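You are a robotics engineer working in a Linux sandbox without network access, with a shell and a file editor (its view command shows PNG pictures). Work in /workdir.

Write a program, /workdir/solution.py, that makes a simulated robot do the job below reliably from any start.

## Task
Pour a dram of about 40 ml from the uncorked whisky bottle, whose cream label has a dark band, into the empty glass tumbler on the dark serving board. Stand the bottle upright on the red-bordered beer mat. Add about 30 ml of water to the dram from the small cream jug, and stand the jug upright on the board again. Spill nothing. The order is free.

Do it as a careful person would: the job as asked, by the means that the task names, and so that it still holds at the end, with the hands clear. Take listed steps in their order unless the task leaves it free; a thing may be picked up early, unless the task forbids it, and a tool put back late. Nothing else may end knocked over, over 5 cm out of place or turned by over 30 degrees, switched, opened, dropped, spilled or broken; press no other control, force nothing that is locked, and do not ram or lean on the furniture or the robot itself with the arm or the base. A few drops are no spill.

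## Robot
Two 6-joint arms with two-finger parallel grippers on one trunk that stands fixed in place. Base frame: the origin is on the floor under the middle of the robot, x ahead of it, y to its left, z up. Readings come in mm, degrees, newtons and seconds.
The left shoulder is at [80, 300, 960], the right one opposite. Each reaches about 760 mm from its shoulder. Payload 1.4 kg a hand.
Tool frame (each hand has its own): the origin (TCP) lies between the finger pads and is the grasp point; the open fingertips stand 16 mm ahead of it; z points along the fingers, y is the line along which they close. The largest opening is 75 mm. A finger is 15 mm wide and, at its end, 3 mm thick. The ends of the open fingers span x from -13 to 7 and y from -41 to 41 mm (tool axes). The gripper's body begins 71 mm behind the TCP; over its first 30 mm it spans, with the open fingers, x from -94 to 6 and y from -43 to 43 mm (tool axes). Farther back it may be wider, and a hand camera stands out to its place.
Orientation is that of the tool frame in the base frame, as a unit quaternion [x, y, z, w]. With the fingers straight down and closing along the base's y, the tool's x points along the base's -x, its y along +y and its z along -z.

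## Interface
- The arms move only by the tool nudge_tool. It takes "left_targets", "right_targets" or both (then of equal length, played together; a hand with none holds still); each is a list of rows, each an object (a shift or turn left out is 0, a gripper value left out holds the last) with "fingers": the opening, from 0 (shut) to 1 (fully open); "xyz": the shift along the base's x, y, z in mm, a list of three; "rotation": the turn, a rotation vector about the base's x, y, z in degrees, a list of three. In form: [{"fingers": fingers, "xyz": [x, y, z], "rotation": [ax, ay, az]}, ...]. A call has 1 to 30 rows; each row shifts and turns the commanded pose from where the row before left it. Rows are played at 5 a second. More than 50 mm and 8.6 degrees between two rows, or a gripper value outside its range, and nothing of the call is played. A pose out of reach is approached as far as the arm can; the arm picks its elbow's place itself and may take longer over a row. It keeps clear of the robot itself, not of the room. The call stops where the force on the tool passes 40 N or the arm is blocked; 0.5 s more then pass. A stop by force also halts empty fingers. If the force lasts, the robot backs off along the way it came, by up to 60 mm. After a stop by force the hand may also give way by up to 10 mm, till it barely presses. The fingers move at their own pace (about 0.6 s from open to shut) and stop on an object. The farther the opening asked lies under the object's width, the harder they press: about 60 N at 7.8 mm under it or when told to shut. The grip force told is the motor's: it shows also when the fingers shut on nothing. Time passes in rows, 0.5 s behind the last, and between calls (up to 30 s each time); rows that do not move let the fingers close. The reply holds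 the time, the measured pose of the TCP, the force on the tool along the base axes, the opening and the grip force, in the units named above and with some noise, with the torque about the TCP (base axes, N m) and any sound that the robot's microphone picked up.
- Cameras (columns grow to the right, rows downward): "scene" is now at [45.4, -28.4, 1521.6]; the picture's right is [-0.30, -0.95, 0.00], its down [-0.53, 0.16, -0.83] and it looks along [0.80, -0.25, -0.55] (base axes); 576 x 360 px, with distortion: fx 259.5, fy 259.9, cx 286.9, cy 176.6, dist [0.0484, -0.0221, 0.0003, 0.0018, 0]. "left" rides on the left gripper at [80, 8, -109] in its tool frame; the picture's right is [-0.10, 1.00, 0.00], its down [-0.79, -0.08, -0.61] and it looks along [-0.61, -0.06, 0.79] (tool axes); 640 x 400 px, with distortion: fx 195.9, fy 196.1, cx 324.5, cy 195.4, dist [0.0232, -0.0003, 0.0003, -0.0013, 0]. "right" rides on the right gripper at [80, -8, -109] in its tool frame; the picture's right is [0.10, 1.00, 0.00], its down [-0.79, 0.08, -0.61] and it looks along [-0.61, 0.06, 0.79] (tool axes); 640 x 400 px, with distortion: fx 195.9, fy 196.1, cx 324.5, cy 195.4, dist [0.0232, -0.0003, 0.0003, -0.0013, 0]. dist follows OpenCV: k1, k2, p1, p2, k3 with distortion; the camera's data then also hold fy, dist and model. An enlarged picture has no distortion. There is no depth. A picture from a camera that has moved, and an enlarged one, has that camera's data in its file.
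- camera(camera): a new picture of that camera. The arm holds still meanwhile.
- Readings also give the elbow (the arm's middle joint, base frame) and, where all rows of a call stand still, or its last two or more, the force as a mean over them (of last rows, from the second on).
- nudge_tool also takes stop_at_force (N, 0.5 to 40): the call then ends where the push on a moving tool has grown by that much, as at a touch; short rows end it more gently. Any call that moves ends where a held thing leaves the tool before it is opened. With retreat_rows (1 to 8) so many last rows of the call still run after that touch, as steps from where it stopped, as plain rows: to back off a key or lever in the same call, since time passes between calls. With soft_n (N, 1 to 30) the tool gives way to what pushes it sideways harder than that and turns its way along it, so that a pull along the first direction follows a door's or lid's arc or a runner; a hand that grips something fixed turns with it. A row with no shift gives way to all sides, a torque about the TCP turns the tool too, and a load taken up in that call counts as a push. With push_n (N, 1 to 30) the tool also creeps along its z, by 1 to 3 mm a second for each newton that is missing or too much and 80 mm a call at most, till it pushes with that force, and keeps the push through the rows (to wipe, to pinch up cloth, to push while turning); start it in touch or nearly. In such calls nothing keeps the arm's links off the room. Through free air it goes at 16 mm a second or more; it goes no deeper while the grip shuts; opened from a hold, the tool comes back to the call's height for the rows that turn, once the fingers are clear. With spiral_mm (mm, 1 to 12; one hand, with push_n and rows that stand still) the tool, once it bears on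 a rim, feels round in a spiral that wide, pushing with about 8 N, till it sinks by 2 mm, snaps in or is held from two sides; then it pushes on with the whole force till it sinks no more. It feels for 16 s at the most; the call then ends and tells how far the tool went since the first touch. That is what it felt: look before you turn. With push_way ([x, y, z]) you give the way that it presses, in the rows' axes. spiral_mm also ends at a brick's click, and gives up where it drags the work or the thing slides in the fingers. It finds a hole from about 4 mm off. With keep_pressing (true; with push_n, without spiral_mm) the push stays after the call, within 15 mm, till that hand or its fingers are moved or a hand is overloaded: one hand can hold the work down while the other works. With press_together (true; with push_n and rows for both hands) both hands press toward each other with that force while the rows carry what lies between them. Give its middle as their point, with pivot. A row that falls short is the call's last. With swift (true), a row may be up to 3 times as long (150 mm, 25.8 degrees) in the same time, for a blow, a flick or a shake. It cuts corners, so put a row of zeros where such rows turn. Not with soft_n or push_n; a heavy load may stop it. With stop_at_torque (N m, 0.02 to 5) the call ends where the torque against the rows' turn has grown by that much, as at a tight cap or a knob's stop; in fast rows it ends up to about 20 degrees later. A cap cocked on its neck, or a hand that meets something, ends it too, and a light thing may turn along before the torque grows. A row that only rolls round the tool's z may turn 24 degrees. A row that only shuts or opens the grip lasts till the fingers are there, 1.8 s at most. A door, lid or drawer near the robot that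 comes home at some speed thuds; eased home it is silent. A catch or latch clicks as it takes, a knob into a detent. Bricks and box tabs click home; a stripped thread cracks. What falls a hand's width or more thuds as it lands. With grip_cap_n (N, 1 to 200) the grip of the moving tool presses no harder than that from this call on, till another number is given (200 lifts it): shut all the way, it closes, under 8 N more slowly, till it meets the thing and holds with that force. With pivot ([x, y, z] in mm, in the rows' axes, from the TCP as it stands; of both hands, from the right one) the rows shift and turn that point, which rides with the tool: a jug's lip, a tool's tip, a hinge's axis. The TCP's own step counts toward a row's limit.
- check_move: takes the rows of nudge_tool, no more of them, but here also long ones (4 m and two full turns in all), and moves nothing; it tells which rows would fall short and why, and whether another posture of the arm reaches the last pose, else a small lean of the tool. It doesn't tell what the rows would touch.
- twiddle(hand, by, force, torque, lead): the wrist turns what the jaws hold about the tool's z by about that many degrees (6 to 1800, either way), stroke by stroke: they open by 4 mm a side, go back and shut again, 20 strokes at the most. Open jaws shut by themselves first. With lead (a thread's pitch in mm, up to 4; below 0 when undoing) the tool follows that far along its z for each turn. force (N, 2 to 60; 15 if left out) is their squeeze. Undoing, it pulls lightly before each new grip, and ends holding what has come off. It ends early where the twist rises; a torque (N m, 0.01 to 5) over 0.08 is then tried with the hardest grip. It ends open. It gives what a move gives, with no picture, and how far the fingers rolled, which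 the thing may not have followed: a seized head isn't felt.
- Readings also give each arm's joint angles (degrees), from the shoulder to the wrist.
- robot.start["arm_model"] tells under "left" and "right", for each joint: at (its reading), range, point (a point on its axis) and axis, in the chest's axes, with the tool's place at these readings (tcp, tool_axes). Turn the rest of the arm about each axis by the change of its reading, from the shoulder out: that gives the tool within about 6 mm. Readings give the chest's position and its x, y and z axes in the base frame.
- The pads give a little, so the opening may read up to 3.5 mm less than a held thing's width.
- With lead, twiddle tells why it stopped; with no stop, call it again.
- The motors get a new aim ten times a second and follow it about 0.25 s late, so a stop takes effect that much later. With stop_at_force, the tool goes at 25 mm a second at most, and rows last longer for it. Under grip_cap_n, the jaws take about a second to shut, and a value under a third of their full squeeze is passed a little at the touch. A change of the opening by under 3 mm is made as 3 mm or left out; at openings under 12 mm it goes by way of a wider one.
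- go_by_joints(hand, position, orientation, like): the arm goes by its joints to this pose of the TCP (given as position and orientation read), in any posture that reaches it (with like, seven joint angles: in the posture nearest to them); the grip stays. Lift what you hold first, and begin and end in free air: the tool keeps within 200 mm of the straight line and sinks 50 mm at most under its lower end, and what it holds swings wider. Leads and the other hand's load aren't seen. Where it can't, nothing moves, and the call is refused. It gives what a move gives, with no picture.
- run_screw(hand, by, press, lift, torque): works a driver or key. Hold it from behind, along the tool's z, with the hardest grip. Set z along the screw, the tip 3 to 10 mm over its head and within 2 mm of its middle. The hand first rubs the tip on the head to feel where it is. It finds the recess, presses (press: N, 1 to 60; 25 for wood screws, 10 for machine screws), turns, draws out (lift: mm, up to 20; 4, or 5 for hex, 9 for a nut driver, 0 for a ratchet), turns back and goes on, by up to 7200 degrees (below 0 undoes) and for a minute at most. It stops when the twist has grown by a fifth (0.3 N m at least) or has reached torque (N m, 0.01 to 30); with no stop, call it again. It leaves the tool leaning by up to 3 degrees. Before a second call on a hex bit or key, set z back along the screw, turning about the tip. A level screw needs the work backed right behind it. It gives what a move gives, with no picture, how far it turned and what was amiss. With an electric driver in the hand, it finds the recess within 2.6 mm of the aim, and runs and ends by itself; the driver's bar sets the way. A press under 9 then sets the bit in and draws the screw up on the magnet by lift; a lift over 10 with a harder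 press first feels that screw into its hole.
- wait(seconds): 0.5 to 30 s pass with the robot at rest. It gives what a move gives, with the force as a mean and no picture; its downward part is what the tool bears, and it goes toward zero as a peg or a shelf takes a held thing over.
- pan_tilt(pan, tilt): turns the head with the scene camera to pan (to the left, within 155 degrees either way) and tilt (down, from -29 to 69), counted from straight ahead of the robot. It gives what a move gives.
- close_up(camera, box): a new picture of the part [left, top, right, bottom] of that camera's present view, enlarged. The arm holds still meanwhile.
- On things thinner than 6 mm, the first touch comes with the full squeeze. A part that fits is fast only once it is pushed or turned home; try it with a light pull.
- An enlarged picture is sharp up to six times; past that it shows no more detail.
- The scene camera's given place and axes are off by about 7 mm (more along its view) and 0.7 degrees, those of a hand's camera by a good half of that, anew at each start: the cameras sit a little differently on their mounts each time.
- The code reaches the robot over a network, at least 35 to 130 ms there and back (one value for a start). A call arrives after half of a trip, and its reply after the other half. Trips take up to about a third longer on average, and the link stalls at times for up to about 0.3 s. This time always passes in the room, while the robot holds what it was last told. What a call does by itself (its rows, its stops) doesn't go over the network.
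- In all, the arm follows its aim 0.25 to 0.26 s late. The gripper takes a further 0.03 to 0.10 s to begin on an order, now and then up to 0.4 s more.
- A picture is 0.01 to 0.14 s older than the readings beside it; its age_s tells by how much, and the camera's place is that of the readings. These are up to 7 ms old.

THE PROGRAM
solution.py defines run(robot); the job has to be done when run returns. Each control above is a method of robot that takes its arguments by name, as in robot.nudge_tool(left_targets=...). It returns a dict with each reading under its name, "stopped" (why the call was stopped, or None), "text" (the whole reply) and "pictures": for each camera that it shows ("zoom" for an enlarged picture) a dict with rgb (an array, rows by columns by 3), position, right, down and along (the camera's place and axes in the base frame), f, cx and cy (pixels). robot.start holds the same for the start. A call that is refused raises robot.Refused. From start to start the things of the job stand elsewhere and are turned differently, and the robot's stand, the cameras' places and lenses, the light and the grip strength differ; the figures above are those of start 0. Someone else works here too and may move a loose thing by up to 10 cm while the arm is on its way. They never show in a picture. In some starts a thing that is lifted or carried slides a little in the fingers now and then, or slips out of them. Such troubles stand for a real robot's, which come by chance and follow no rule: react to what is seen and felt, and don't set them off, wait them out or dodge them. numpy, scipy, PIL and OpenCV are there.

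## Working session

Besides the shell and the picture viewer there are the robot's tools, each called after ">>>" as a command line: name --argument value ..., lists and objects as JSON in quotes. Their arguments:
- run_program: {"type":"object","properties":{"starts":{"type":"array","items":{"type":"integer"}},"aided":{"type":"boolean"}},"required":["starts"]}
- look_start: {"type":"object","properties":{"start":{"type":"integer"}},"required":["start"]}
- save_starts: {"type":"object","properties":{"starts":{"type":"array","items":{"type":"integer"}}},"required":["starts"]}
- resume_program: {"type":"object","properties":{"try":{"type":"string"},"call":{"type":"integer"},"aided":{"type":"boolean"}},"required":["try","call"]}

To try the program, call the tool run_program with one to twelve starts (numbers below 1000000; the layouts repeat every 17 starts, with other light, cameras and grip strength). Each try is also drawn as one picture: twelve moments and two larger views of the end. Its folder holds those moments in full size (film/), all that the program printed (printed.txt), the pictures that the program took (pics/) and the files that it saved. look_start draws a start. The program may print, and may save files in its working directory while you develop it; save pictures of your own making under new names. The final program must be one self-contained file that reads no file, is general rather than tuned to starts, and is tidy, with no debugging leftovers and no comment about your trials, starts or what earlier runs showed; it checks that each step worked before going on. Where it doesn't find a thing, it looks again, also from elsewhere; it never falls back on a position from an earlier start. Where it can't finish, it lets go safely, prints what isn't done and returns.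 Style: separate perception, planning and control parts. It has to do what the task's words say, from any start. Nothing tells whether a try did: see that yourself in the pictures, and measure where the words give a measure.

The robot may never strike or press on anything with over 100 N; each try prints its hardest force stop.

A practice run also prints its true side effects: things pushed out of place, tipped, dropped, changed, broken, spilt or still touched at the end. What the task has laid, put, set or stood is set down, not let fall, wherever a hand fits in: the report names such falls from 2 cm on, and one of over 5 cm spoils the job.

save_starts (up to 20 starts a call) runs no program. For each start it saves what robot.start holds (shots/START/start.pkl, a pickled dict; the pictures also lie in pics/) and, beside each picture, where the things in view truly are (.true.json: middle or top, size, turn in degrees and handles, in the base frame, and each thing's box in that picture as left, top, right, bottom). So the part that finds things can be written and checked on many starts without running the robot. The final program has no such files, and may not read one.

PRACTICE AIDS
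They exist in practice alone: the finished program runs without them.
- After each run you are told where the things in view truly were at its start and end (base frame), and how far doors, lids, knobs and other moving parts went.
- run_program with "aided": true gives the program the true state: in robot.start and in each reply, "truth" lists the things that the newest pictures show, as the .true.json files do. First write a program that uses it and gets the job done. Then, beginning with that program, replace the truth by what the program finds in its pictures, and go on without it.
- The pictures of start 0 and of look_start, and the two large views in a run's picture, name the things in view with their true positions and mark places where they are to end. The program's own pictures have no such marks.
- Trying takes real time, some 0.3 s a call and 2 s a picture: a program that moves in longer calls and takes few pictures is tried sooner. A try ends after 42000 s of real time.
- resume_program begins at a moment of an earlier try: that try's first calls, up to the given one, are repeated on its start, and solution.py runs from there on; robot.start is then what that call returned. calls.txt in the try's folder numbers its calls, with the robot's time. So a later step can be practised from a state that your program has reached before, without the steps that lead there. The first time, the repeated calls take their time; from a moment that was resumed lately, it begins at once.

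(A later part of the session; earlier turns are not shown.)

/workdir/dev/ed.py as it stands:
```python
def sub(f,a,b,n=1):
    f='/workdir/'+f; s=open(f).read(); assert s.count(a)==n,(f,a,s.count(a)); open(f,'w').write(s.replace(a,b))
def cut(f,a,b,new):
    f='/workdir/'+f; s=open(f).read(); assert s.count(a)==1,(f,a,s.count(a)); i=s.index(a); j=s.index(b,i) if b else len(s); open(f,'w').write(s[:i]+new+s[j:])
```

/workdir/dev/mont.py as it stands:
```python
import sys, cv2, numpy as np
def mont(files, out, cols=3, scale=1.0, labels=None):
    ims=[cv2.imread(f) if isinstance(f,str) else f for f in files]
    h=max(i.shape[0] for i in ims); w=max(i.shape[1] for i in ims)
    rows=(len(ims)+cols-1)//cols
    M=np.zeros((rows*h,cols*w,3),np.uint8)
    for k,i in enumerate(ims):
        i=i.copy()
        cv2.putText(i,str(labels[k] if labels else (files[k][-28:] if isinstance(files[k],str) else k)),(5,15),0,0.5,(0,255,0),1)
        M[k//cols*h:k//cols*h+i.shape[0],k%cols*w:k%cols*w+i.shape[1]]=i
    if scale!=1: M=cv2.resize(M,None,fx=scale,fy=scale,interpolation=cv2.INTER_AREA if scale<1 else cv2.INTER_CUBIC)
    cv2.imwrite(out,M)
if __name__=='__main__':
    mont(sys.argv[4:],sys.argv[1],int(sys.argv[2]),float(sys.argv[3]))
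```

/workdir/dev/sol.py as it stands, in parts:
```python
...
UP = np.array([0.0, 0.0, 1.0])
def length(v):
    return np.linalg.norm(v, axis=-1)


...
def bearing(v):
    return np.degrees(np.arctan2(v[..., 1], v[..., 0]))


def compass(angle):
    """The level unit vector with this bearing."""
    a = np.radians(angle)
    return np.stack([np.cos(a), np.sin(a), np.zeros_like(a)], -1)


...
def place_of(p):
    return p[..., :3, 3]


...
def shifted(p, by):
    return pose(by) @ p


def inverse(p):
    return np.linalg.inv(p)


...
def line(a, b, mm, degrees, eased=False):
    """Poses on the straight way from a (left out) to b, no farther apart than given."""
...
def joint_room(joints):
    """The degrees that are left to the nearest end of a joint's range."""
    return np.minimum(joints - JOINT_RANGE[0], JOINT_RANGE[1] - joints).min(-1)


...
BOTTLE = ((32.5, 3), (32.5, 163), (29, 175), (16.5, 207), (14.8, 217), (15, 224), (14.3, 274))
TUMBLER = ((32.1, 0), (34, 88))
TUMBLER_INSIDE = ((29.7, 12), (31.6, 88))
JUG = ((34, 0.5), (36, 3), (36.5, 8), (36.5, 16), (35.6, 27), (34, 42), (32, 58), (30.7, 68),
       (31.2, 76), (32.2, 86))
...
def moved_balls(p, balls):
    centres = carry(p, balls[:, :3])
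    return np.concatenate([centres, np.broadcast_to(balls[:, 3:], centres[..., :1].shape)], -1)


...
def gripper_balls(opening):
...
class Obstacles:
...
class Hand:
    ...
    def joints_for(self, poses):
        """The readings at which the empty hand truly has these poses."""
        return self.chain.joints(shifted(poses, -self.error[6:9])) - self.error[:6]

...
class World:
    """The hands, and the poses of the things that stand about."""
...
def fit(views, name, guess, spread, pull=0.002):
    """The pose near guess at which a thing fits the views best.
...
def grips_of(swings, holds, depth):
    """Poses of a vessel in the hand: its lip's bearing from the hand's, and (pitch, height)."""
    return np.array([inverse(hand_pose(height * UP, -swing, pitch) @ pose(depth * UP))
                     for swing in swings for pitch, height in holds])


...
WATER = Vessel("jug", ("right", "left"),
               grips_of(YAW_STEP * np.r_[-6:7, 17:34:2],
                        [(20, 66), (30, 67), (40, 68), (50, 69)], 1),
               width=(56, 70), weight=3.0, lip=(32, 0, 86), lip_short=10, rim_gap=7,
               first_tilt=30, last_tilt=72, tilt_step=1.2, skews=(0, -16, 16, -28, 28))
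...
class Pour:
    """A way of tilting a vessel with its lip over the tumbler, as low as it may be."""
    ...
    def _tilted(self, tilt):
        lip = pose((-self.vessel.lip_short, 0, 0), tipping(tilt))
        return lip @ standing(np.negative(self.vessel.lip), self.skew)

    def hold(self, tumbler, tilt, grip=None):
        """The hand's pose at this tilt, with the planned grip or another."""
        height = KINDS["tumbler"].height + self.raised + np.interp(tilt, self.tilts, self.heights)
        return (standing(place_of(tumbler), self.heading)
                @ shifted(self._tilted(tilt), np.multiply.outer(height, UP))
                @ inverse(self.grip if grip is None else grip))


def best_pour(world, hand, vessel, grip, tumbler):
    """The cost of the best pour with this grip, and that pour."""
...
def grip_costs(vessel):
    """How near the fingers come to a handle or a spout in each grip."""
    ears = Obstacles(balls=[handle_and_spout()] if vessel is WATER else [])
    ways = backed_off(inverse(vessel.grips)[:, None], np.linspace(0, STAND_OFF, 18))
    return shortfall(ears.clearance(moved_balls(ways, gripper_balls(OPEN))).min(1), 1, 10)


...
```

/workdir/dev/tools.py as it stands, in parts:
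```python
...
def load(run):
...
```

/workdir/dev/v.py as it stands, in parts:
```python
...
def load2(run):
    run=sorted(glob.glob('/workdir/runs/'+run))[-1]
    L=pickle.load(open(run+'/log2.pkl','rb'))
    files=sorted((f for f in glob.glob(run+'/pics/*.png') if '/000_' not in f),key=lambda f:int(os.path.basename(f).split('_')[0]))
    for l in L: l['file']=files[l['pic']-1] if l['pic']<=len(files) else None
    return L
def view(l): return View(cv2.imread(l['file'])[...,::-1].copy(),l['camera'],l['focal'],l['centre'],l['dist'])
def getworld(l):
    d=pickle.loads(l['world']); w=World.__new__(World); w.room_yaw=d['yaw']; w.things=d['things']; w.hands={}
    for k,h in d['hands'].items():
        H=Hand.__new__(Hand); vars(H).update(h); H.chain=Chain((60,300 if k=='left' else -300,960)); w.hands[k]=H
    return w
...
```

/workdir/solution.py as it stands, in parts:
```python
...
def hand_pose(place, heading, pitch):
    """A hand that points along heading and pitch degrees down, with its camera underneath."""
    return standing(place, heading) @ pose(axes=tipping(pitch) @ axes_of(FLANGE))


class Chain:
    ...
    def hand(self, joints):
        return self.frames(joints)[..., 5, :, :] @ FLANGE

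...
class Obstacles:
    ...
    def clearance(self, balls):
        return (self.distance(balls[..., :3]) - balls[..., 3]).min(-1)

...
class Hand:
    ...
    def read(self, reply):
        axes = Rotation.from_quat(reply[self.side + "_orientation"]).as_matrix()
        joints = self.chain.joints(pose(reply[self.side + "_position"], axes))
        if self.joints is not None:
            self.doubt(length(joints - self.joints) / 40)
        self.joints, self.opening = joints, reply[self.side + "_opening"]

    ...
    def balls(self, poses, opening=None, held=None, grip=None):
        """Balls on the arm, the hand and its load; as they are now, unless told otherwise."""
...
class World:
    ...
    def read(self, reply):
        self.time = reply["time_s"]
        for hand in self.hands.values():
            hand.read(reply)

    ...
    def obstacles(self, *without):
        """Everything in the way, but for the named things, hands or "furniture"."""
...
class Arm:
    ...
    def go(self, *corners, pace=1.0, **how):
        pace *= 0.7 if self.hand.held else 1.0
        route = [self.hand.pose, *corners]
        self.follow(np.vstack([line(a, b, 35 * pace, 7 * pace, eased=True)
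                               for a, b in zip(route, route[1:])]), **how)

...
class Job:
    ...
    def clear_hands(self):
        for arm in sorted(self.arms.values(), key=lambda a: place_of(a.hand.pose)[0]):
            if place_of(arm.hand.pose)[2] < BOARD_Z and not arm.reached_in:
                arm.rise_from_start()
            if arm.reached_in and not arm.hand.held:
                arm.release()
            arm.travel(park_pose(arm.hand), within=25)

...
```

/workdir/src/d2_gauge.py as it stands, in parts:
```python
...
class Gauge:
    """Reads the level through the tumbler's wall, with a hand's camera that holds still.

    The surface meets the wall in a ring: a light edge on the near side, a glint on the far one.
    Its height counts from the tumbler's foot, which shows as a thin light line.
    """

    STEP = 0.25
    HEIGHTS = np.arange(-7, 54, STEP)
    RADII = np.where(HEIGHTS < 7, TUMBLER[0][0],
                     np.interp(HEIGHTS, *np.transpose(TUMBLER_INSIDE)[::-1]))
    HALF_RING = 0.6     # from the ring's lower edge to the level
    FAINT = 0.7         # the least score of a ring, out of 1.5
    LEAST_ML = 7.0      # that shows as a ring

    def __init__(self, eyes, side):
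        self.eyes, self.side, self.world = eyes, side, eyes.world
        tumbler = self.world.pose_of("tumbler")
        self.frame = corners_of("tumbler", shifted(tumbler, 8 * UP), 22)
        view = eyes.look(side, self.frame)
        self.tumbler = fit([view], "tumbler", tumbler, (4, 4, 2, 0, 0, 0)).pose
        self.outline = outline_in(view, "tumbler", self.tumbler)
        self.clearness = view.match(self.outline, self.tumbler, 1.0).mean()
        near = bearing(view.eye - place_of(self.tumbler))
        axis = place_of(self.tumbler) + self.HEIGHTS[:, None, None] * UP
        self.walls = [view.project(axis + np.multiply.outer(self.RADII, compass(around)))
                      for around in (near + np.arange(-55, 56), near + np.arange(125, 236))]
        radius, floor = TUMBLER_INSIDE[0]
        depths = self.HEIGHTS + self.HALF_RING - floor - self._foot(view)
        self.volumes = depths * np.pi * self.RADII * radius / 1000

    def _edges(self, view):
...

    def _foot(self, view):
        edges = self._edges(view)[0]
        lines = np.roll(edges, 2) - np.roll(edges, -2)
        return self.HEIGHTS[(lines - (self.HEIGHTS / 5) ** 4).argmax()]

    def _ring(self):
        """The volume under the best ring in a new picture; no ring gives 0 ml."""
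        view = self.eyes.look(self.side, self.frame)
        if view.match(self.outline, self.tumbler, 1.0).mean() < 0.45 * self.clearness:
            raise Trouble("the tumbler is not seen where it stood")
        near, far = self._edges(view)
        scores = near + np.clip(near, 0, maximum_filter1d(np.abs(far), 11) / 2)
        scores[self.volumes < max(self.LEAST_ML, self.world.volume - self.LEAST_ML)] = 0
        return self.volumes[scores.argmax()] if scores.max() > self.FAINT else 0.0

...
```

```bash
cd /workdir/dev; python3 - <<'E'
from ed import *
f='src/d2_gauge.py'
sub(f,"""    Its height counts from the tumbler's foot, which shows as a thin light line.
""","")
sub(f,'''    HEIGHTS = np.arange(-7, 54, STEP)
    RADII = np.where(HEIGHTS < 7, TUMBLER[0][0],
                     np.interp(HEIGHTS, *np.transpose(TUMBLER_INSIDE)[::-1]))
    HALF_RING = 0.6     # from the ring's lower edge to the level
''','''    HEIGHTS = np.arange(10, 54, STEP)
    RADII = np.interp(HEIGHTS, *np.transpose(TUMBLER_INSIDE)[::-1])
    HALF_RING = 0.6     # from the ring's lower edge to the level
''')
sub(f,'''        self.tumbler = fit([view], "tumbler", tumbler, (4, 4, 2, 0, 0, 0)).pose
''','''        near = bearing(view.eye - place_of(tumbler))
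        fits = [fit([view], "tumbler", shifted(tumbler, by * compass(near)), (2, 2, 1.5, 0, 0, 0))
                for by in range(-10, 16, 5)]
        self.tumbler = max(fits, key=lambda f: f.score).pose
''')
sub(f,'''        near = bearing(view.eye - place_of(self.tumbler))
''','')
sub(f,'''        depths = self.HEIGHTS + self.HALF_RING - floor - self._foot(view)
        self.volumes = depths * np.pi * self.RADII * radius / 1000
''','''        self.volumes = (self.HEIGHTS + self.HALF_RING - floor) * np.pi * self.RADII * radius / 1000
''')
cut(f,'    def _foot(self','    def _ring(self','')
E
python3 - <<'E'
from tools import *
for p,h in [(20, 66), (30, 67), (40, 68), (50, 69),(20,60)]:
  print(p,h,end=': ')
  for tot in (29,36,43,45,50,52,57,59,71):
    G=grips_of([tot],[(p,h)],1)[0]; P=Pour(WATER,G,0,0,0)
    B=moved_balls(P._tilted(np.array([45.,55,65]))@inverse(G),gripper_balls(63.)); c=B[...,:3]+(10,0,0); c[...,2]=np.maximum(c[...,2],0)
    print(tot,(length(c)-B[...,3]).min(1).round(),end=' ')
  print()
print([(round(float(-bearing(inverse(g)[:3,2]))),round(float(-np.degrees(np.arcsin(inverse(g)[2,2])))),round(float(c),2)) for g,c in zip(WATER.grips,grip_costs(WATER)) if np.isfinite(c) and 0<=-bearing(inverse(g)[:3,2])<90])
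def held(P,wall,t,head):
    P=np.array(P); z=np.arange(6,P[-1,1],1.); r=np.interp(z,P[:,1],P[:,0])-wall; t=np.radians(t)
    fl=z*np.cos(t)-r*np.sin(t); lev=np.maximum.accumulate(fl[::-1])[::-1]
    k=np.flatnonzero(lev>fl+.5); lev=(lev[k[-1]] if len(k) else fl[-1])+head
    x=np.clip((z*np.cos(t)-lev)/np.sin(t)/r,-1,1)
    return (r*r*(np.arccos(x)-x*np.sqrt(1-x*x))).sum()/1000
for hd in(0,4):
  print([(t,round(held(BOTTLE,3.3,t,hd)),round(float(held(BOTTLE,3.3,t-.5,hd)-held(BOTTLE,3.3,t+.5,hd)),1)) for t in range(86,110,2)])
  print([(t,round(held(JUG,3.4,t,hd)),round(float(held(JUG,3.4,t-.5,hd)-held(JUG,3.4,t+.5,hd)),1)) for t in range(30,85,5)])
E
```

```text
20 66: 29 [27. 28. 28.] 36 [24. 24. 24.] 43 [20. 20. 20.] 45 [19. 19. 19.] 50 [16. 17. 17.] 52 [15. 16. 16.] 57 [13. 13. 13.] 59 [11. 12. 12.] 71 [5. 5. 6.] 
30 67: 29 [26. 26. 26.] 36 [22. 22. 22.] 43 [19. 19. 19.] 45 [18. 18. 18.] 50 [15. 15. 15.] 52 [14. 14. 14.] 57 [11. 11. 11.] 59 [ 9. 10. 10.] 71 [3. 4. 4.] 
40 68: 29 [24. 24. 24.] 36 [21. 21. 21.] 43 [17. 17. 17.] 45 [16. 16. 16.] 50 [13. 13. 13.] 52 [12. 12. 12.] 57 [9. 9. 9.] 59 [8. 8. 8.] 71 [2. 1. 1.] 
50 69: 29 [22. 22. 22.] 36 [18. 18. 18.] 43 [14. 14. 14.] 45 [13. 13. 13.] 50 [10. 10. 10.] 52 [9. 9. 9.] 57 [7. 6. 6.] 59 [5. 5. 5.] 71 [ 0. -0. -1.] 
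20 60: 29 [30. 30. 30.] 36 [26. 26. 26.] 43 [22. 23. 23.] 45 [21. 22. 22.] 50 [18. 19. 19.] 52 [17. 18. 18.] 57 [15. 16. 16.] 59 [14. 14. 15.] 71 [8. 8. 8.] 
[(0, 20, 0.0), (0, 30, 0.0), (0, 40, 0.0), (0, 50, 0.0), (7, 20, 0.0), (7, 30, 0.0), (7, 40, 0.0), (7, 50, 0.0), (14, 20, 0.0), (14, 30, 0.0), (14, 40, 0.0), (14, 50, 0.0), (22, 20, 0.0), (22, 30, 0.0), (22, 40, 0.0), (22, 50, 0.0), (29, 20, 0.16), (29, 30, 0.0), (29, 40, 0.0), (29, 50, 0.0), (36, 30, 0.37), (36, 40, 0.0), (36, 50, 0.0), (43, 40, 0.36), (43, 50, 0.01)]
[(86, 258, 33.7), (88, 191, 33.3), (90, 126, 30.9), (92, 82, 18.2), (94, 49, 14.3), (96, 28, 7.2), (98, 18, 3.6), (100, 13, 1.4), (102, 11, 0.5), (104, 10, 0.1), (106, 11, -0.2), (108, 11, -0.5)]
[(30, 189, 1.7), (35, 179, 2.0), (40, 168, 2.4), (45, 155, 3.0), (50, 138, 3.8), (55, 117, 4.4), (60, 95, 4.3), (65, 74, 4.0), (70, 55, 3.6), (75, 38, 3.2), (80, 24, 2.7)]
[(86, 307, 33.3), (88, 239, 34.1), (90, 172, 32.9), (92, 125, 19.7), (94, 88, 17.1), (96, 58, 12.1), (98, 40, 6.4), (100, 31, 2.9), (102, 26, 1.6), (104, 24, 0.9), (106, 22, 0.5), (108, 22, 0.3)]
[(30, 200, 1.5), (35, 192, 1.8), (40, 182, 2.1), (45, 170, 2.6), (50, 156, 3.3), (55, 136, 4.3), (60, 114, 4.4), (65, 93, 4.2), (70, 73, 3.9), (75, 54, 3.5), (80, 38, 3.1)]
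```

```bash
cd /workdir/dev; awk '$1>=276 && $1<=286' ../runs/020_start62/trace.txt | cut -c1-190; echo; awk '$1>=662 && $1<=690' ../runs/020_start62/trace.txt | grep -v " fit " | cut -c1-190; cat ../src/a1_arm.py; ls ../runs/020_start62/film
```

```text
276  289.1   follow left 5 [ 615.  -102.  1021.9] miss [-0.4 -0.9 -1.6  0.2 -0.2 -0.3] bias [-0.3 -0.5  0.9 -0.6  0.5 -0.2] w 3.00 o 60.90
277  289.1 locate left [ 0.  -0.1 -0.5 -0.1  0.   0.2] err [-0.3  0.2  0.5 -0.9  1.   3.9  5.5 -4.9 -1.2  0.1] w/ jug dt 0.22
280  289.1 fit jug [-2.1  0.6 -0.4 -1.6 -1.5  6. ] score 0.53 [('s', 0.73, 0.35), ('l', 0.4, 0.68), ('r', 0.54, 0.55)] dt 0.33
280  289.1 fit jug [-2.1  0.6 -0.5 -1.6 -1.4  5.7] score 0.53 [('s', 0.71, 0.35), ('l', 0.4, 0.68), ('r', 0.54, 0.55)] dt 0.21
280  289.1 fit jug [-2.1  0.5 13.5 -1.6 -1.3  5.7] score 0.53 [('s', 0.71, 0.35), ('l', 0.4, 0.68), ('r', 0.54, 0.55)] dt 0.21
280  289.1 > stand
280  289.1 route left [ 615. -103. 1022.] [ 622. -137. 1022.] dt 0.21
281  293.3   follow left 8 [ 622.3 -136.8 1021.9] miss [-4.2  3.1  1.7  0.  -0.2  0.1] bias [-0.4 -3.4  3.9 -3.3  0.7 -0.2] w 2.73 o 60.90
282  294.8   follow left 2 [ 622.3 -136.8 1021.9] miss [ -3.5   2.7 -20.1   1.3   1.7  -0.3] bias [-0.3 -3.9  6.9 -4.4  0.5 -0. ] w 2.73 o 60.90
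283  296.6   follow left 4 [ 622.3 -136.8 1021.9] miss [-4.5  4.4 -8.2  0.3  0.9  0.2] bias [-0.3 -6.9  9.9 -7.4  0.5 -0.2] w 2.73 o 60.50
284  298.2   follow left 3 [ 622.3 -136.8 1021.9] miss [ -6.1   2.4 -23.1   0.8   1.3  -0.1] bias [ -0.4  -9.9  12.9 -10.4   0.5  -0.2] w 2.73 o 60.50
285  300.3   follow left 5 [ 622.3 -136.8 1021.9] miss [ -1.7   2.7 -24.9   0.5   0.5  -0.1] bias [ -0.3 -12.9  15.9 -13.4   0.4  -0. ] w 2.73 o 60.50
286  302.5   follow left 5 [ 622.3 -136.8 1021.9] miss [ -3.8   1.2 -26.8   0.    0.9  -0. ] bias [ -0.3 -15.9  18.9 -16.4   0.3  -0.5] w 2.73 o 60.50
286  302.5 TROUBLE stand/travel/settle the left hand does not get to its aim
286  302.5 > look_round
286  302.5 route left [ 500. -136. 1076.] [ 415.  400. 1076.] dt 0.30

662  815.3   follow left 11 [ 579.5  -23.3 1085.3] miss [-0.3  0.1  2.5 -0.4  0.2 -0. ] bias [-0.3  0.3 -0.2  0.4  0.5 -0.1] w 2.85 o 60.90
662  815.3 tilt 30 is 30.39
662  815.3 > put_away
662  815.3 stand [ 615.3 -100.8  931. ] y22 l0.0 dt 0.04
662  815.3 > stand
662  815.3 route left [ 618. -102. 1024.] [ 618. -102. 1024.] dt 0.21
663  818.9   follow left 12 [ 618.3 -101.7 1024. ] miss [ 2.5 -0.8 10.6 -1.2 -1.3  0.5] bias [-0.2  0.3 -1.2  0.   0.8 -0.3] w 2.85 o 60.90
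664  820.5   follow left 3 [ 618.3 -101.7 1024. ] miss [ -2.5   0.6 -10.1   0.8   1.    0.1] bias [-0.4  0.2  0.   0.   0.9 -0.5] w 2.85 o 60.90
665  822.2   follow left 3 [ 618.3 -101.7 1024. ] miss [ 1.2  0.5 -2.8 -0.2 -0.   0.1] bias [-0.2  0.2  0.6 -0.6  0.8 -0.5] w 2.85 o 60.90
666  822.2 locate left [ 0.9 -0.5  1.2 -0.1 -0.1 -0.3] err [-0.3  0.7  0.3 -1.4  0.8  4.1  2.3 -5.9  2.   0.1] w/ jug dt 0.21
669  822.2 > set_down
670  825.4   follow left 4 [ 616.4 -101.8 1009. ] miss [-0.3 -1.4 -3.1  0.4  0.3 -0.2] bias [-0.3  0.6  0.2 -0.3  0.8 -0.3] w 2.85 o 60.90
671  827.0   follow left 2 [ 616.4 -101.8 1009. ] miss [ 2.   1.3 -2.1 -0.3  0.1  0.4] bias [-0.2  0.9  0.  -0.4  0.9 -0.6] w 2.85 o 60.90
672  828.4   follow left 2 [ 616.4 -101.8 1009. ] miss [-1.5 -0.9 -2.8  0.6  0.4 -0.2] bias [-0.3  1.1 -0.1  0.1  0.9 -0.4] w 2.85 o 60.90
673  829.9   follow left 2 [ 616.4 -101.8 1009. ] miss [ 1.   1.   1.4 -0.1 -0.1  0. ] bias [-0.2  1.  -0.2  0.1  0.8 -0.4] w 2.85 o 60.90
674  831.3   follow left 2 [ 616.4 -101.8 1009. ] miss [-0.8 -1.5  2.6 -0.3 -0.3 -0.1] bias [-0.3  0.9 -0.3 -0.   0.9 -0.5] w 2.85 o 60.90
675  832.7   follow left 2 [ 616.4 -101.8 1009. ] miss [-0.7  1.9 -0.9  0.1  0.5  0.2] bias [-0.2  0.8 -0.1  0.4  0.9 -0.7] w 2.85 o 60.90
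676  834.5   follow left 6 [ 616.4 -101.8 1001. ] miss [ 0.1 -1.7  5.3 -0.1 -0.8 -0.2] bias [-0.2  0.8 -0.1  0.4  0.9 -0.7] w 2.85 o 60.90
677  837.1   follow left 8 [ 616.4 -101.8  999.5] miss [ 1.4 -0.   1.2 -0.2 -0.3  0.1] bias [-0.3  0.4 -0.2  0.5  0.9 -0.5] w 0.00 o 60.90
677  837.1 > release
678  837.9   follow left 1 [ 617.7 -101.8 1000.7] miss [-0.4 -0.   0.4  0.1 -0.   0.1] bias [-0.4  0.  -0.4  0.5  0.9 -0.4] w 0.00 o 60.90
680  840.4   follow left 12 [ 539.2  -85.2 1029. ] miss [ 63.8 -13.9 -31.5   0.3   0.7   0.2] bias [ 2.6  3.  -3.4  3.5 -1.9  0.7] w 0.00 o 74.90
680  840.4 > look_round
680  840.4 route right [ 300. -360. 1080.] [ 300. -360. 1080.] dt 0.17
681  844.6   follow right 15 [ 300. -360. 1080.] miss [ 0.7 -1.4 -0.3  0.2  0.2 -0.2] bias [-0.3  0.2 -0.3  0.5  0.4  0.2] w 0.00 o 74.50
681  844.6 route left [ 469.  -86. 1076.] [ 322.  264. 1133.] [ 300.  360. 1080.] dt 0.60
683  847.3 STOPPED stopped in row 3 (left hand): the force on the tool passed its limit at 40 N (the readings are from after the 
683  847.3 TROUBLE look_round/travel/follow the left hand was stopped in row 3 (left hand): the force on the tool passed its limit at 40 N (the readings are from after the stop)
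683  847.3 > look_round
683  847.3 route left [ 592.  -90. 1044.] [ 268.  269. 1148.] [ 300.  360. 1080.] dt 0.51
685  856.0   follow left 33 [ 300.  360. 1080.] miss [ 3.4 -4.5 -5.1  2.9 -1.9 -0.8] bias [ 0.3  0.8 -0.4  0.5  0.3 -0.2] w 0.00 o 74.90
689  856.0 search board [ 676.6 -125.8  903. ] y6 l0.0 0.69 1.00 dt 0.98
689  856.0 search jug [ 619.  -110.7  931. ] y10 l0.0 0.75 1.00 dt 0.55
689  856.0 search bottle [558.3 283.9 903. ] y6 l0.0 0.56 1.00 dt 0.54
689  856.0 search jar [ 642.4 -258.7  931. ] y6 l0.0 0.65 1.00 dt 0.30
689  856.0 search tumbler [605.4  19.  931. ] y6 l0.0 0.40 1.00 dt 0.29
689  856.0 search dasher [720.4 -57.2 931. ] y6 l0.0 0.62 1.00 dt 0.22
689  856.0 search mat [559.  282.7 903. ] y-26 l0.0 0.89 0.69 dt 0.81
690  856.0 locate left [-1.9  4.1 -0.  -0.5  0.2  0.6] err [-0.1  0.8  0.4 -1.5  0.6  3.6  0.1 -2.   2.8  0.1] w/ None dt 0.29
# ======================================================================================
# Geometry: the arms
# ======================================================================================
# Joints are counted alike for both arms: swing, shoulder, elbow, wrist pitch, yaw and roll.

LINKS = np.array([(0, 0, 0), (20, 0, 0), (0, 0, 264), (245, 0, 60), (74, 0, 0), (0, 0, 0)], float)
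JOINT_AXES = np.eye(3)[[2, 1, 1, 1, 2, 0]]
JOINT_RANGE = np.array([(-100, -88, -64, -88, -88, -118), (100, 118, 85, 88, 88, 118)], float)
STIFFNESS = np.array([80, 80, 80, 10, 10, 10.0])                # N m per radian
FRICTION = np.array([0.19, 0.42, 0.38, 0.44, 0.23, 0.26])       # degrees that a joint trails
FLANGE = pose((166.5, 0, -44), [[0, 0, 1], [0, 1, 0], [-1, 0, 0]])


def hand_pose(place, heading, pitch):
    """A hand that points along heading and pitch degrees down, with its camera underneath."""
    return standing(place, heading) @ pose(axes=tipping(pitch) @ axes_of(FLANGE))


class Chain:
    """The kinematics of one arm. All methods take stacks of poses or joint angles as well."""

    def __init__(self, root):
        self.root = np.asarray(root, float)

    def frames(self, joints):
        frame, frames = pose(self.root), []
        for k in range(6):
            frame = frame @ pose(LINKS[k], turn(joints[..., k, None] * JOINT_AXES[k]))
            frames.append(frame)
        return np.stack(frames, -3)

    def hand(self, joints):
        return self.frames(joints)[..., 5, :, :] @ FLANGE

    def joints(self, hand):
        flange = hand @ inverse(FLANGE)
        wrist = place_of(flange) - self.root
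        swing = bearing(wrist)
        axes = turn(np.multiply.outer(-swing, UP)) @ axes_of(flange)
        dip = np.arctan2(-axes[..., 2, 0], axes[..., 0, 0])
        out = length(wrist[..., :2]) - LINKS[1, 0] - LINKS[4, 0] * np.cos(dip)
        high = wrist[..., 2] + LINKS[4, 0] * np.sin(dip)
        upper, fore = length(LINKS[2]), length(LINKS[3])
        bend = np.arccos(np.clip((out ** 2 + high ** 2 - upper ** 2 - fore ** 2)
                                 / (2 * upper * fore), -1, 1))
        shoulder = np.arctan2(out, high) - np.arctan2(fore * np.sin(bend),
                                                      upper + fore * np.cos(bend))
        elbow = bend - np.arctan2(LINKS[3, 0], LINKS[3, 2])
        return np.degrees(np.stack([
            np.radians(swing), shoulder, elbow, dip - shoulder - elbow,
            np.arcsin(np.clip(axes[..., 1, 0], -1, 1)),
            np.arctan2(-axes[..., 1, 2], axes[..., 1, 1])], -1))

    def jacobian(self, joints, point=(0, 0, 0)):
        """The shift and turn of a point of the tool frame for one degree of each joint."""
        frames = self.frames(joints)
        at = carry(frames[..., 5, :, :] @ FLANGE, point)
        axes = (axes_of(frames) @ JOINT_AXES[..., None])[..., 0]
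        shifts = np.radians(np.cross(axes, at[..., None, :] - place_of(frames)))
        return np.swapaxes(np.concatenate([shifts, axes], -1), -1, -2)


def joint_room(joints):
    """The degrees that are left to the nearest end of a joint's range."""
    return np.minimum(joints - JOINT_RANGE[0], JOINT_RANGE[1] - joints).min(-1)


00_0s.png
01_25s.png
02_62s.png
03_89s.png
04_129s.png
05_161s.png
06_227s.png
07_317s.png
08_467s.png
09_627s.png
10_815s.png
11_861s.png
```

```bash
cd /workdir; grep -E "^ *(281|282|680|682|683)[:. ]" runs/020_start62/calls.txt | cut -c1-400; ls runs/020_start62; head -c 600 runs/020_start62/calls.txt; grep -rhoE "[^\n]{0,80}(short|reach)[^\n]{0,160}" runs/00*/printed.txt | sort | uniq -c | sort -rn | head -8 | cut -c1-330; for r in runs/020* runs/022* runs/019*; do awk -v r=$r '$3=="follow" { s=$0; sub(/.*miss \[/,"",s); sub(/\].*/,"",s); split(s,a," "); d=sqrt(a[1]^2+a[2]^2+a[3]^2); if (d>14) printf "%s:%s=%.0f ", substr(r,6),$1,d }' $r/trace.txt; done
```

```text
281 293.3 s nudge_tool
282 294.8 s nudge_tool
680 840.4 s nudge_tool
682 846.3 s nudge_tool
683 847.3 s nudge_tool
calls.txt
film
film.png
log2.pkl
pics
printed.txt
solution.py
trace.txt
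1 4.8 s nudge_tool
2 9.3 s nudge_tool
3 10.5 s pan_tilt
4 10.6 s camera
5 10.7 s close_up
6 10.8 s close_up
7 10.8 s close_up
8 10.9 s close_up
9 13.9 s camera
10 14.3 s camera
11 19.5 s nudge_tool
12 19.5 s camera
13 19.8 s close_up
14 19.9 s close_up
15 22.3 s nudge_tool
16 22.4 s camera
17 22.6 s close_up
18 25.1 s nudge_tool
19 26.4 s nudge_tool
20 26.5 s camera
21 26.7 s close_up
22 29.4 s nudge_tool
23 31.3 s nudge_tool
24 33.0 s nudge_tool
25 35.0 s nudge_tool
26 36.6 s nudge_tool
27 36.7 s camera
28 36.8 s close_up
29 36.9 s camera
30 37.0 s close_up
31 42.0 s nudge_tool
32 42.0 s came020_start51:29=15 020_start54:46=16 020_start58:197=14 020_start61:236=14 020_start62:227=15 020_start62:282=21 020_start62:284=24 020_start62:285=25 020_start62:286=27 020_start62:288=35 020_start62:289=29 020_start62:290=24 020_start62:298=25 020_start62:299=23 020_start62:680=72 020_start67:179=14 020_start67:563=14 022_start75:43=26 022_start75:44=23 019_start29:942=16 019_start29:1090=17 019_start29:1265=18 019_start29:1280=21 019_start29:1440=24 019_start29:1455=23 019_start29:1615=29 019_start29:1631=29 019_start29:1929=14 019_start29:1970=16 019_start29:1978=19 019_start29:1980=17 019_start29:1982=16 019_start29:1990=26 019_start29:1998=27 019_start29:2000=26 019_start29:2002=25 019_start29:2004=23 019_start29:2006=21 019_start29:2008=19 019_start29:2010=17 019_start29:2012=15 019_start29:2020=21 019_start29:2028=23 019_start29:2030=22 019_start29:2032=21 019_start29:2034=19 019_start29:2036=18 019_start29:2038=15 019_start29:2062=16 019_start29:2064=15 019_start29:2080=14 019_start29:2088=17 019_start29:2090=15 019_start29:2112=14 019_start29:2114=15 019_start29:2116=18 019_start29:2118=21 019_start29:2120=25 019_start29:2126=19 019_start29:2127=21 019_start29:2129=22 019_start29:2131=26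 019_start29:2133=30 019_start29:2135=32 019_start29:2137=34 019_start29:2139=37 019_start29:2141=38 019_start29:2143=36 019_start29:2145=34 019_start29:2147=31 019_start29:2149=27 019_start29:2155=25 019_start29:2156=23 019_start29:2158=21 019_start29:2160=18 019_start29:2162=17 019_start29:2164=15 019_start29:2286=39 019_start29:2287=16 019_start29:2294=24 019_start29:2310=20 019_start29:2312=30 019_start29:2313=29 019_start29:2321=25 019_start29:2514=43 019_start29:2530=46 019_start29:2534=14 019_start29:2588=15 019_start29:2596=18 019_start29:2598=17 019_start29:2600=15 019_start29:2789=24 019_start29:2790=19 019_start29:2802=14 019_start29:2803=27 
```

```bash
cd /workdir; cat dev/old/src020/*.py > solution.py; cat >> solution.py <<'E'
def run(robot):
    np.set_printoptions(precision=0,suppress=True)
    J=Job(robot); J.clear_hands(); w=J.world; L=w.hands['left']; R=w.hands['right']
    def show(tag,r):
        if 'left_position' in r: w.read(r)
        print(tag,repr(r['stopped']),'|',' / '.join(l for l in r['text'].split('\n') if not l.startswith(('left_','right_','chest','head','time_s')))[:420],'|',np.array(r.get('left_position',0)),L.joints,round(w.obstacles('left').clearance(L.balls(L.pose))))
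    up=[{'xyz':[0,0,40]}]*12
    show('check',robot.check_move(left_targets=up))
    r=robot.nudge_tool(left_targets=up+[{}]*2); show('up',r); print([k for k in r if not k.startswith(('left_','right_'))])
    show('down',robot.nudge_tool(left_targets=[{'xyz':[0,0,-40]}]*4))
    A=J.arms['left']; A.command=L.chain.hand(L.joints)
    J.arms['right'].go(hand_pose((384,-69,1250),24,22))
    A.go(hand_pose((450,300,1230),-12,20))
    side=[{'xyz':[0,-20,0]}]*16
    show('check',robot.check_move(left_targets=side))
    show('side',robot.nudge_tool(left_targets=side+[{}]*2))
    show('back',robot.nudge_tool(left_targets=[{'xyz':[0,40,0]}]*3))
    show('check',robot.check_move(left_targets=[{'xyz':[0,40,0]}]*2))
E
```

```text
(no output)
```

>>> run_program --starts '[11]'

```text
start 11: the program ran to its end; ended at 25 s after 11 calls; force stops 0; side effects: none; picture: runs/023_start11/film.png
truly, at the start (base frame, mm): 
truly, at the end (base frame, mm): whisky bottle middle [690.0, 216.0, 1040.0], turned -102.0 degrees; medium tumbler middle [595.0, 20.0, 975.0], turned -166.0 degrees; beer mat middle [554.0, 282.0, 904.0], turned -26.0 degrees; water jug middle [607.0, -116.0, 974.0], turned -83.0 degrees; dasher top middle [716.0, -56.0, 1034.0], turned -83.0 degrees; dasher bottle middle [716.0, -56.0, 978.0], turned -83.0 degrees; glass jar middle [638.0, -256.0, 1006.0], turned -83.0 degrees; cork stopper middle [565.0, 381.0, 919.0], turned -83.0 degrees; cork stopper middle [837.0, 291.0, 1308.0], turned -88.0 degrees; whisky bottle middle [837.0, 291.0, 1175.0], turned -88.0 degrees
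truly, parts that move: top bar drawer slides from 0 (shut) to 415 (open) mm: 0 at the start, 0 to 0 on the way, 0 at the end
check None | left hand would fall short: row 2, 3, 4, 5, 6, 7, 8, 9, 10, 11, 12 (row 2: joint 4 at its end (1 is at the shoulder); short by 12.0 mm and 0.0 degrees; no clear posture reaches the last pose from here) | 0 [ 23. -19.  10.  72. -23.  38.] 448
up None | left hand out of reach, approached as far as the arm can: row 2 (row 2: joint 4 at its end (1 is at the shoulder); short by 12.0 mm and 0.0 degrees) / left joints allow a turn about the tool's z of: [80.0, -20.0] | [ 298.  359. 1150.] [ 23. -12. -13.  87. -23.  38.] 461
['stopped', 'text', 'time_s', 'left hand out of reach, approached as far as the arm can', "left joints allow a turn about the tool's z of", 'chest position', 'chest axes', 'head pan, tilt', 'pictures']
down None | left joints allow a turn about the tool's z of: [80.0, -170.0] | [300. 361. 992.] [ 24. -24.  34.  52. -23.  38.] 439
check None | left hand would fall short: row 16 (row 16: the arm would meet the other arm; short by 16.0 mm and 0.0 degrees; no clear posture reaches the last pose from here; it does with the tool turned by [-5.0, 1.0, -14.0] degrees about the base axes) | 0 [  7. -10.  -8.  40. -18.   6.] 275
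side None | left hand out of reach, approached as far as the arm can: row 16 (row 16: the arm would meet the other arm; short by 16.0 mm and 0.0 degrees) / left joints allow a turn about the tool's z of: [0.0, -100.0] | [ 454.    5. 1234.] [-47.  17. -40.  46.  33. -13.] -2
back None | left joints allow a turn about the tool's z of: [120.0, -110.0] | [ 453.  114. 1230.] [-32.  -1. -17.  39.  18.  -7.] 91
check None | every row is in reach | 0 [-32.  -1. -17.  39.  18.  -7.] 91
```

```bash
cd /workdir/dev; grep -vE " (fit|search|locate) " ../runs/022_start92/trace.txt | awk '$1>=30 && $1<=64' | cut -c1-170; awk '$1>=41 && $1<=45' ../runs/022_start75/trace.txt | grep -vE " (fit|search|locate) "| cut -c1-170; python3 - <<'E'
from v import *
r=pickle.load(open('../shots/24/start.pkl','rb')); m=r['arm_model']['left']
print([(j['at'],j['range']) for j in (m['joints'] if isinstance(m,dict) and 'joints' in m else m)]); print(World(r).hands['left'].joints)
L=load2('020_start62'); w=getworld([l for l in L if l['n']==280][0]); h=w.hands['left']; print(h.joints,h.joints_for(hand_pose((622.3,-136.8,1021.9),-49,20)))
E
```

```text
 30   49.8   follow right 2 [ 483.2 -256.1  998.4] miss [-1.8  0.1 -1.6 -0.2  0.3 -0. ] bias [ 0.   0.2  0.1  0.  -0.   0.1] w 0.00 o 75.10
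 31   51.2   follow right 2 [ 483.2 -256.1  998.4] miss [ 2.3 -0.1  0.9  0.1 -0.2  0.3] bias [-0.1  0.3 -0.1 -0.3  0.2 -0.3] w 0.00 o 75.10
 31   51.2 > grip
 33   54.9   follow right 6 [ 484.7 -256.8 1004.6] miss [-2.1 -1.5  0.2 -0.3  0.4 -0.1] bias [-0.1  0.3 -0.1 -0.3  0.2 -0.3] w 3.00 o 59.90
 34   56.7   follow right 4 [ 484.7 -256.8 1024.6] miss [-1.7 -1.1  0.3 -0.1  0.2 -0. ] bias [-0.1  0.1  0.1 -0.2  0.1 -0.4] w 3.00 o 59.90
 38   56.7 pour (np.float64(294.0), 0, array([50.9, 38.8, 30.2, 24.3, 21.1, 17.5, 14.5])) [ 332.4 -140.1 1069. ] h-26 p22 dt 0.44
 38   56.7 > pour
 38   56.7 route left [ 332. -140. 1069.] [ 332. -140. 1069.] dt 0.20
 39   63.7   follow left 19 [ 326.6  -51.9 1071.8] miss [-0.3 -1.3 -3.5  0.4  0.6 -0.5] bias [-0.1  0.2 -0.1  0.4  0.1 -0.3] w 0.00 o 75.10
 43   66.8   follow left 6 [ 332.4 -140.1 1069. ] miss [ 0.6  1.   0.7 -0.3 -0.  -0. ] bias [ 0.  -0.1  0.2  0.1 -0.1 -0.3] w 0.00 o 75.10
 46   66.8 TROUBLE pour/travel/plan_route there is no free way to move the right hand
 46   66.8 > look_round
 46   66.8 route left [ 300.  360. 1080.] [ 300.  360. 1080.] dt 0.20
 47   75.1   follow left 24 [ 300.  360. 1080.] miss [-0.5  1.3 -0.5  0.5  0.3 -0.2] bias [-0.   0.   0.2  0.2  0.3  0.1] w 0.00 o 75.10
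 47   75.1 route right [ 420. -258. 1078.] [ 412. -398. 1078.] dt 0.20
 48   80.1   follow right 19 [ 412.1 -398.3 1078.3] miss [ 0.1  0.5 -0.8  0.  -0.1 -0.3] bias [ 0.  -0.   0.3 -0.4 -0.2 -0.1] w 3.10 o 59.90
 54   80.1 pour (np.float64(294.0), 0, array([50.9, 38.8, 30.2, 24.3, 21.1, 17.5, 14.5])) [ 335.9 -140.6 1069. ] h-26 p22 dt 0.37
 54   80.1 > pour
 54   80.1 route left [ 336. -141. 1069.] [ 336. -141. 1069.] dt 0.17
 55   90.6   follow left 19 [ 330.2  -52.3 1071.3] miss [-1.5 -2.   1.1 -0.5  0.3 -0.2] bias [-0.1  0.  -0.1  0.4 -0.  -0.3] w 0.00 o 75.10
 59   93.8   follow left 6 [ 335.9 -140.6 1069. ] miss [-0.3  1.1  0.7  0.1  0.  -0. ] bias [-0.1 -0.1 -0.   0.5 -0.1 -0.2] w 0.00 o 75.10
 62   93.8 TROUBLE pour/travel/plan_route there is no free way to move the right hand
 62   93.8 > look_round
 62   93.8 route left [ 300.  360. 1080.] [ 300.  360. 1080.] dt 0.17
 63  102.7   follow left 24 [ 300.  360. 1080.] miss [ 1.1  3.2 -1.6  0.5 -0.2  0.2] bias [ 0.2 -0.1  0.3  0.   0.1  0. ] w 0.00 o 75.10
 43   69.5   follow right 9 [ 493.3  -67.6 1089. ] miss [-13.5 -21.7   3.2  -3.7   1.5   3.8] bias [-1.2 -1.6  0.3  2.9  0.2 -3.1] w 3.15 o 60.20
 44   71.8   follow right 6 [ 493.3  -67.6 1089. ] miss [13.4 18.5 -3.6  2.6 -2.  -1.3] bias [-0.3 -0.4  0.4 -0.1  0.1 -0.8] w 3.15 o 60.20
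 45   73.8   follow right 5 [ 493.3  -67.6 1089. ] miss [-0.2  4.2 -0.3  0.5 -0.  -0.4] bias [ 0.1 -0.4  0.4 -0.3 -0.  -0.1] w 3.15 o 60.20Traceback (most recent call last):
  File "<stdin>", line 3, in <module>
TypeError: string indices must be integers, not 'str'
```

```bash
cd /workdir/dev; python3 - <<'E'
from v import *
import json
r=pickle.load(open('../shots/24/start.pkl','rb')); m=json.loads(r['arm_model'])['left']
print([(j['at'],j['range']) for j in m['joints']]); print(World(r).hands['left'].joints)
L=load2('020_start62'); w=getworld([l for l in L if l['n']==280][0]); h=w.hands['left']; print(h.joints,h.joints_for(hand_pose((622.3,-136.8,1021.9),-49,20)))
L=load2('022_start75'); w=getworld([l for l in L if l['n']==42][0]); w2=getworld([l for l in L if l['n']>45][0]); R=w.hands['right']; Lh=w.hands['left']
P=line(R.pose,w2.hands['right'].pose,10,8); O=Obstacles(balls=[Lh.balls(Lh.pose)]); print(O.clearance(R.balls(P)).round())
O2=Obstacles(balls=[Lh.balls(Lh.chain.hand(Lh.joints))]); B=R.balls(R.chain.hand(R.joints_for(P))); print(O2.clearance(B).round()); print(R.joints_for(P).round())
D=cdist(B[-3][:,:3],O2.balls[0][:,:3])-B[-3][:,3:]-O2.balls[0][:,3]; print(np.unravel_index(D.argmin(),D.shape),D.shape)
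L=load2('022_start92'); w=getworld([l for l in L if l['n']==46][0]); w.poor_views=[]; R=w.hands['right']; object.__setattr__(WATER,'lip_short',16); p=best_pour(w,R,WATER,R.grip,w.things['tumbler'])[1]; g=shifted(p.hold(w.things['tumbler'],30),8*UP); P=line(R.pose,g,20,8)
print(w.obstacles('right','jug').clearance(R.balls(P)).round(),w.obstacles('right','jug','left').clearance(R.balls(P)).round(),joint_room(R.joints_for(P)).round(),R.joints_for(g))
E
```

```text
Traceback (most recent call last):
  File "<stdin>", line 3, in <module>
TypeError: the JSON object must be str, bytes or bytearray, not dict
```

```bash
cd /workdir/dev; python3 - <<'E'
from v import *
r=pickle.load(open('../shots/24/start.pkl','rb')); m=r['arm_model']['left']
print(m['at'],m['range']); print(World(r).hands['left'].joints)
L=load2('020_start62'); w=getworld([l for l in L if l['n']==280][0]); h=w.hands['left']; print(h.joints,h.joints_for(hand_pose((622.3,-136.8,1021.9),-49,20)))
L=load2('022_start75'); w=getworld([l for l in L if l['n']==42][0]); w2=getworld([l for l in L if l['n']>45][0]); R=w.hands['right']; Lh=w.hands['left']
P=line(R.pose,w2.hands['right'].pose,10,8); O=Obstacles(balls=[Lh.balls(Lh.pose)]); print(O.clearance(R.balls(P)).round())
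O2=Obstacles(balls=[Lh.balls(Lh.chain.hand(Lh.joints))]); B=R.balls(R.chain.hand(R.joints_for(P))); print(O2.clearance(B).round()); print(R.joints_for(P).round()[::3])
D=cdist(B[-3][:,:3],O2.balls[0][:,:3])-B[-3][:,3:]-O2.balls[0][:,3]; print(np.unravel_index(D.argmin(),D.shape),D.shape)
L=load2('022_start92'); w=getworld([l for l in L if l['n']==46][0]); w.poor_views=[]; R=w.hands['right']; object.__setattr__(WATER,'lip_short',16); p=best_pour(w,R,WATER,R.grip,w.things['tumbler'])[1]; g=shifted(p.hold(w.things['tumbler'],30),8*UP); P=line(R.pose,g,20,8)
print(w.obstacles('right','jug').clearance(R.balls(P)).round(),w.obstacles('right','jug','left').clearance(R.balls(P)).round(),joint_room(R.joints_for(P)).round(),R.joints_for(g))
E
```

```text
[0.16, 26.33, 0.0, 92.55, 61.9, 89.64, -0.33] [[-148.0, 173.0], [-88.0, 118.0], [0.0, 0.0], [2.0, 175.0], [-88.0, 88.0], [2.0, 178.0], [-118.0, 118.0]]
[-0.16 26.31  2.54 61.95 -0.34  0.3 ]
[-36.63  47.61 -36.61   9.06   3.45  -5.1 ] [-34.71  61.84 -63.44  22.35 -14.09   0.94]
[36. 32. 24. 17. 14. 14. 19. 26. 30.]
[32. 36. 30. 22. 16. 13. 12. 16. 20.]
[[ 19.  18. -35.  74.   9.  30.]
 [ 21.  22. -38.  73.   4.  38.]
 [ 23.  28. -44.  73.  -1.  45.]]
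(np.int64(70), np.int64(58)) (128, 82)
[ 21.   8.  -0.   0. -16. -28. -27. -27. -21.  -4.  12.] [ 31.  21.   9.   0. -16. -28. -27. -27. -21.  -4.  12.] [31. 29. 27. 26. 24. 23. 21. 20. 18. 16.  9.] [ 26.62  37.66 -55.12  75.02 -10.1   56.67]
```

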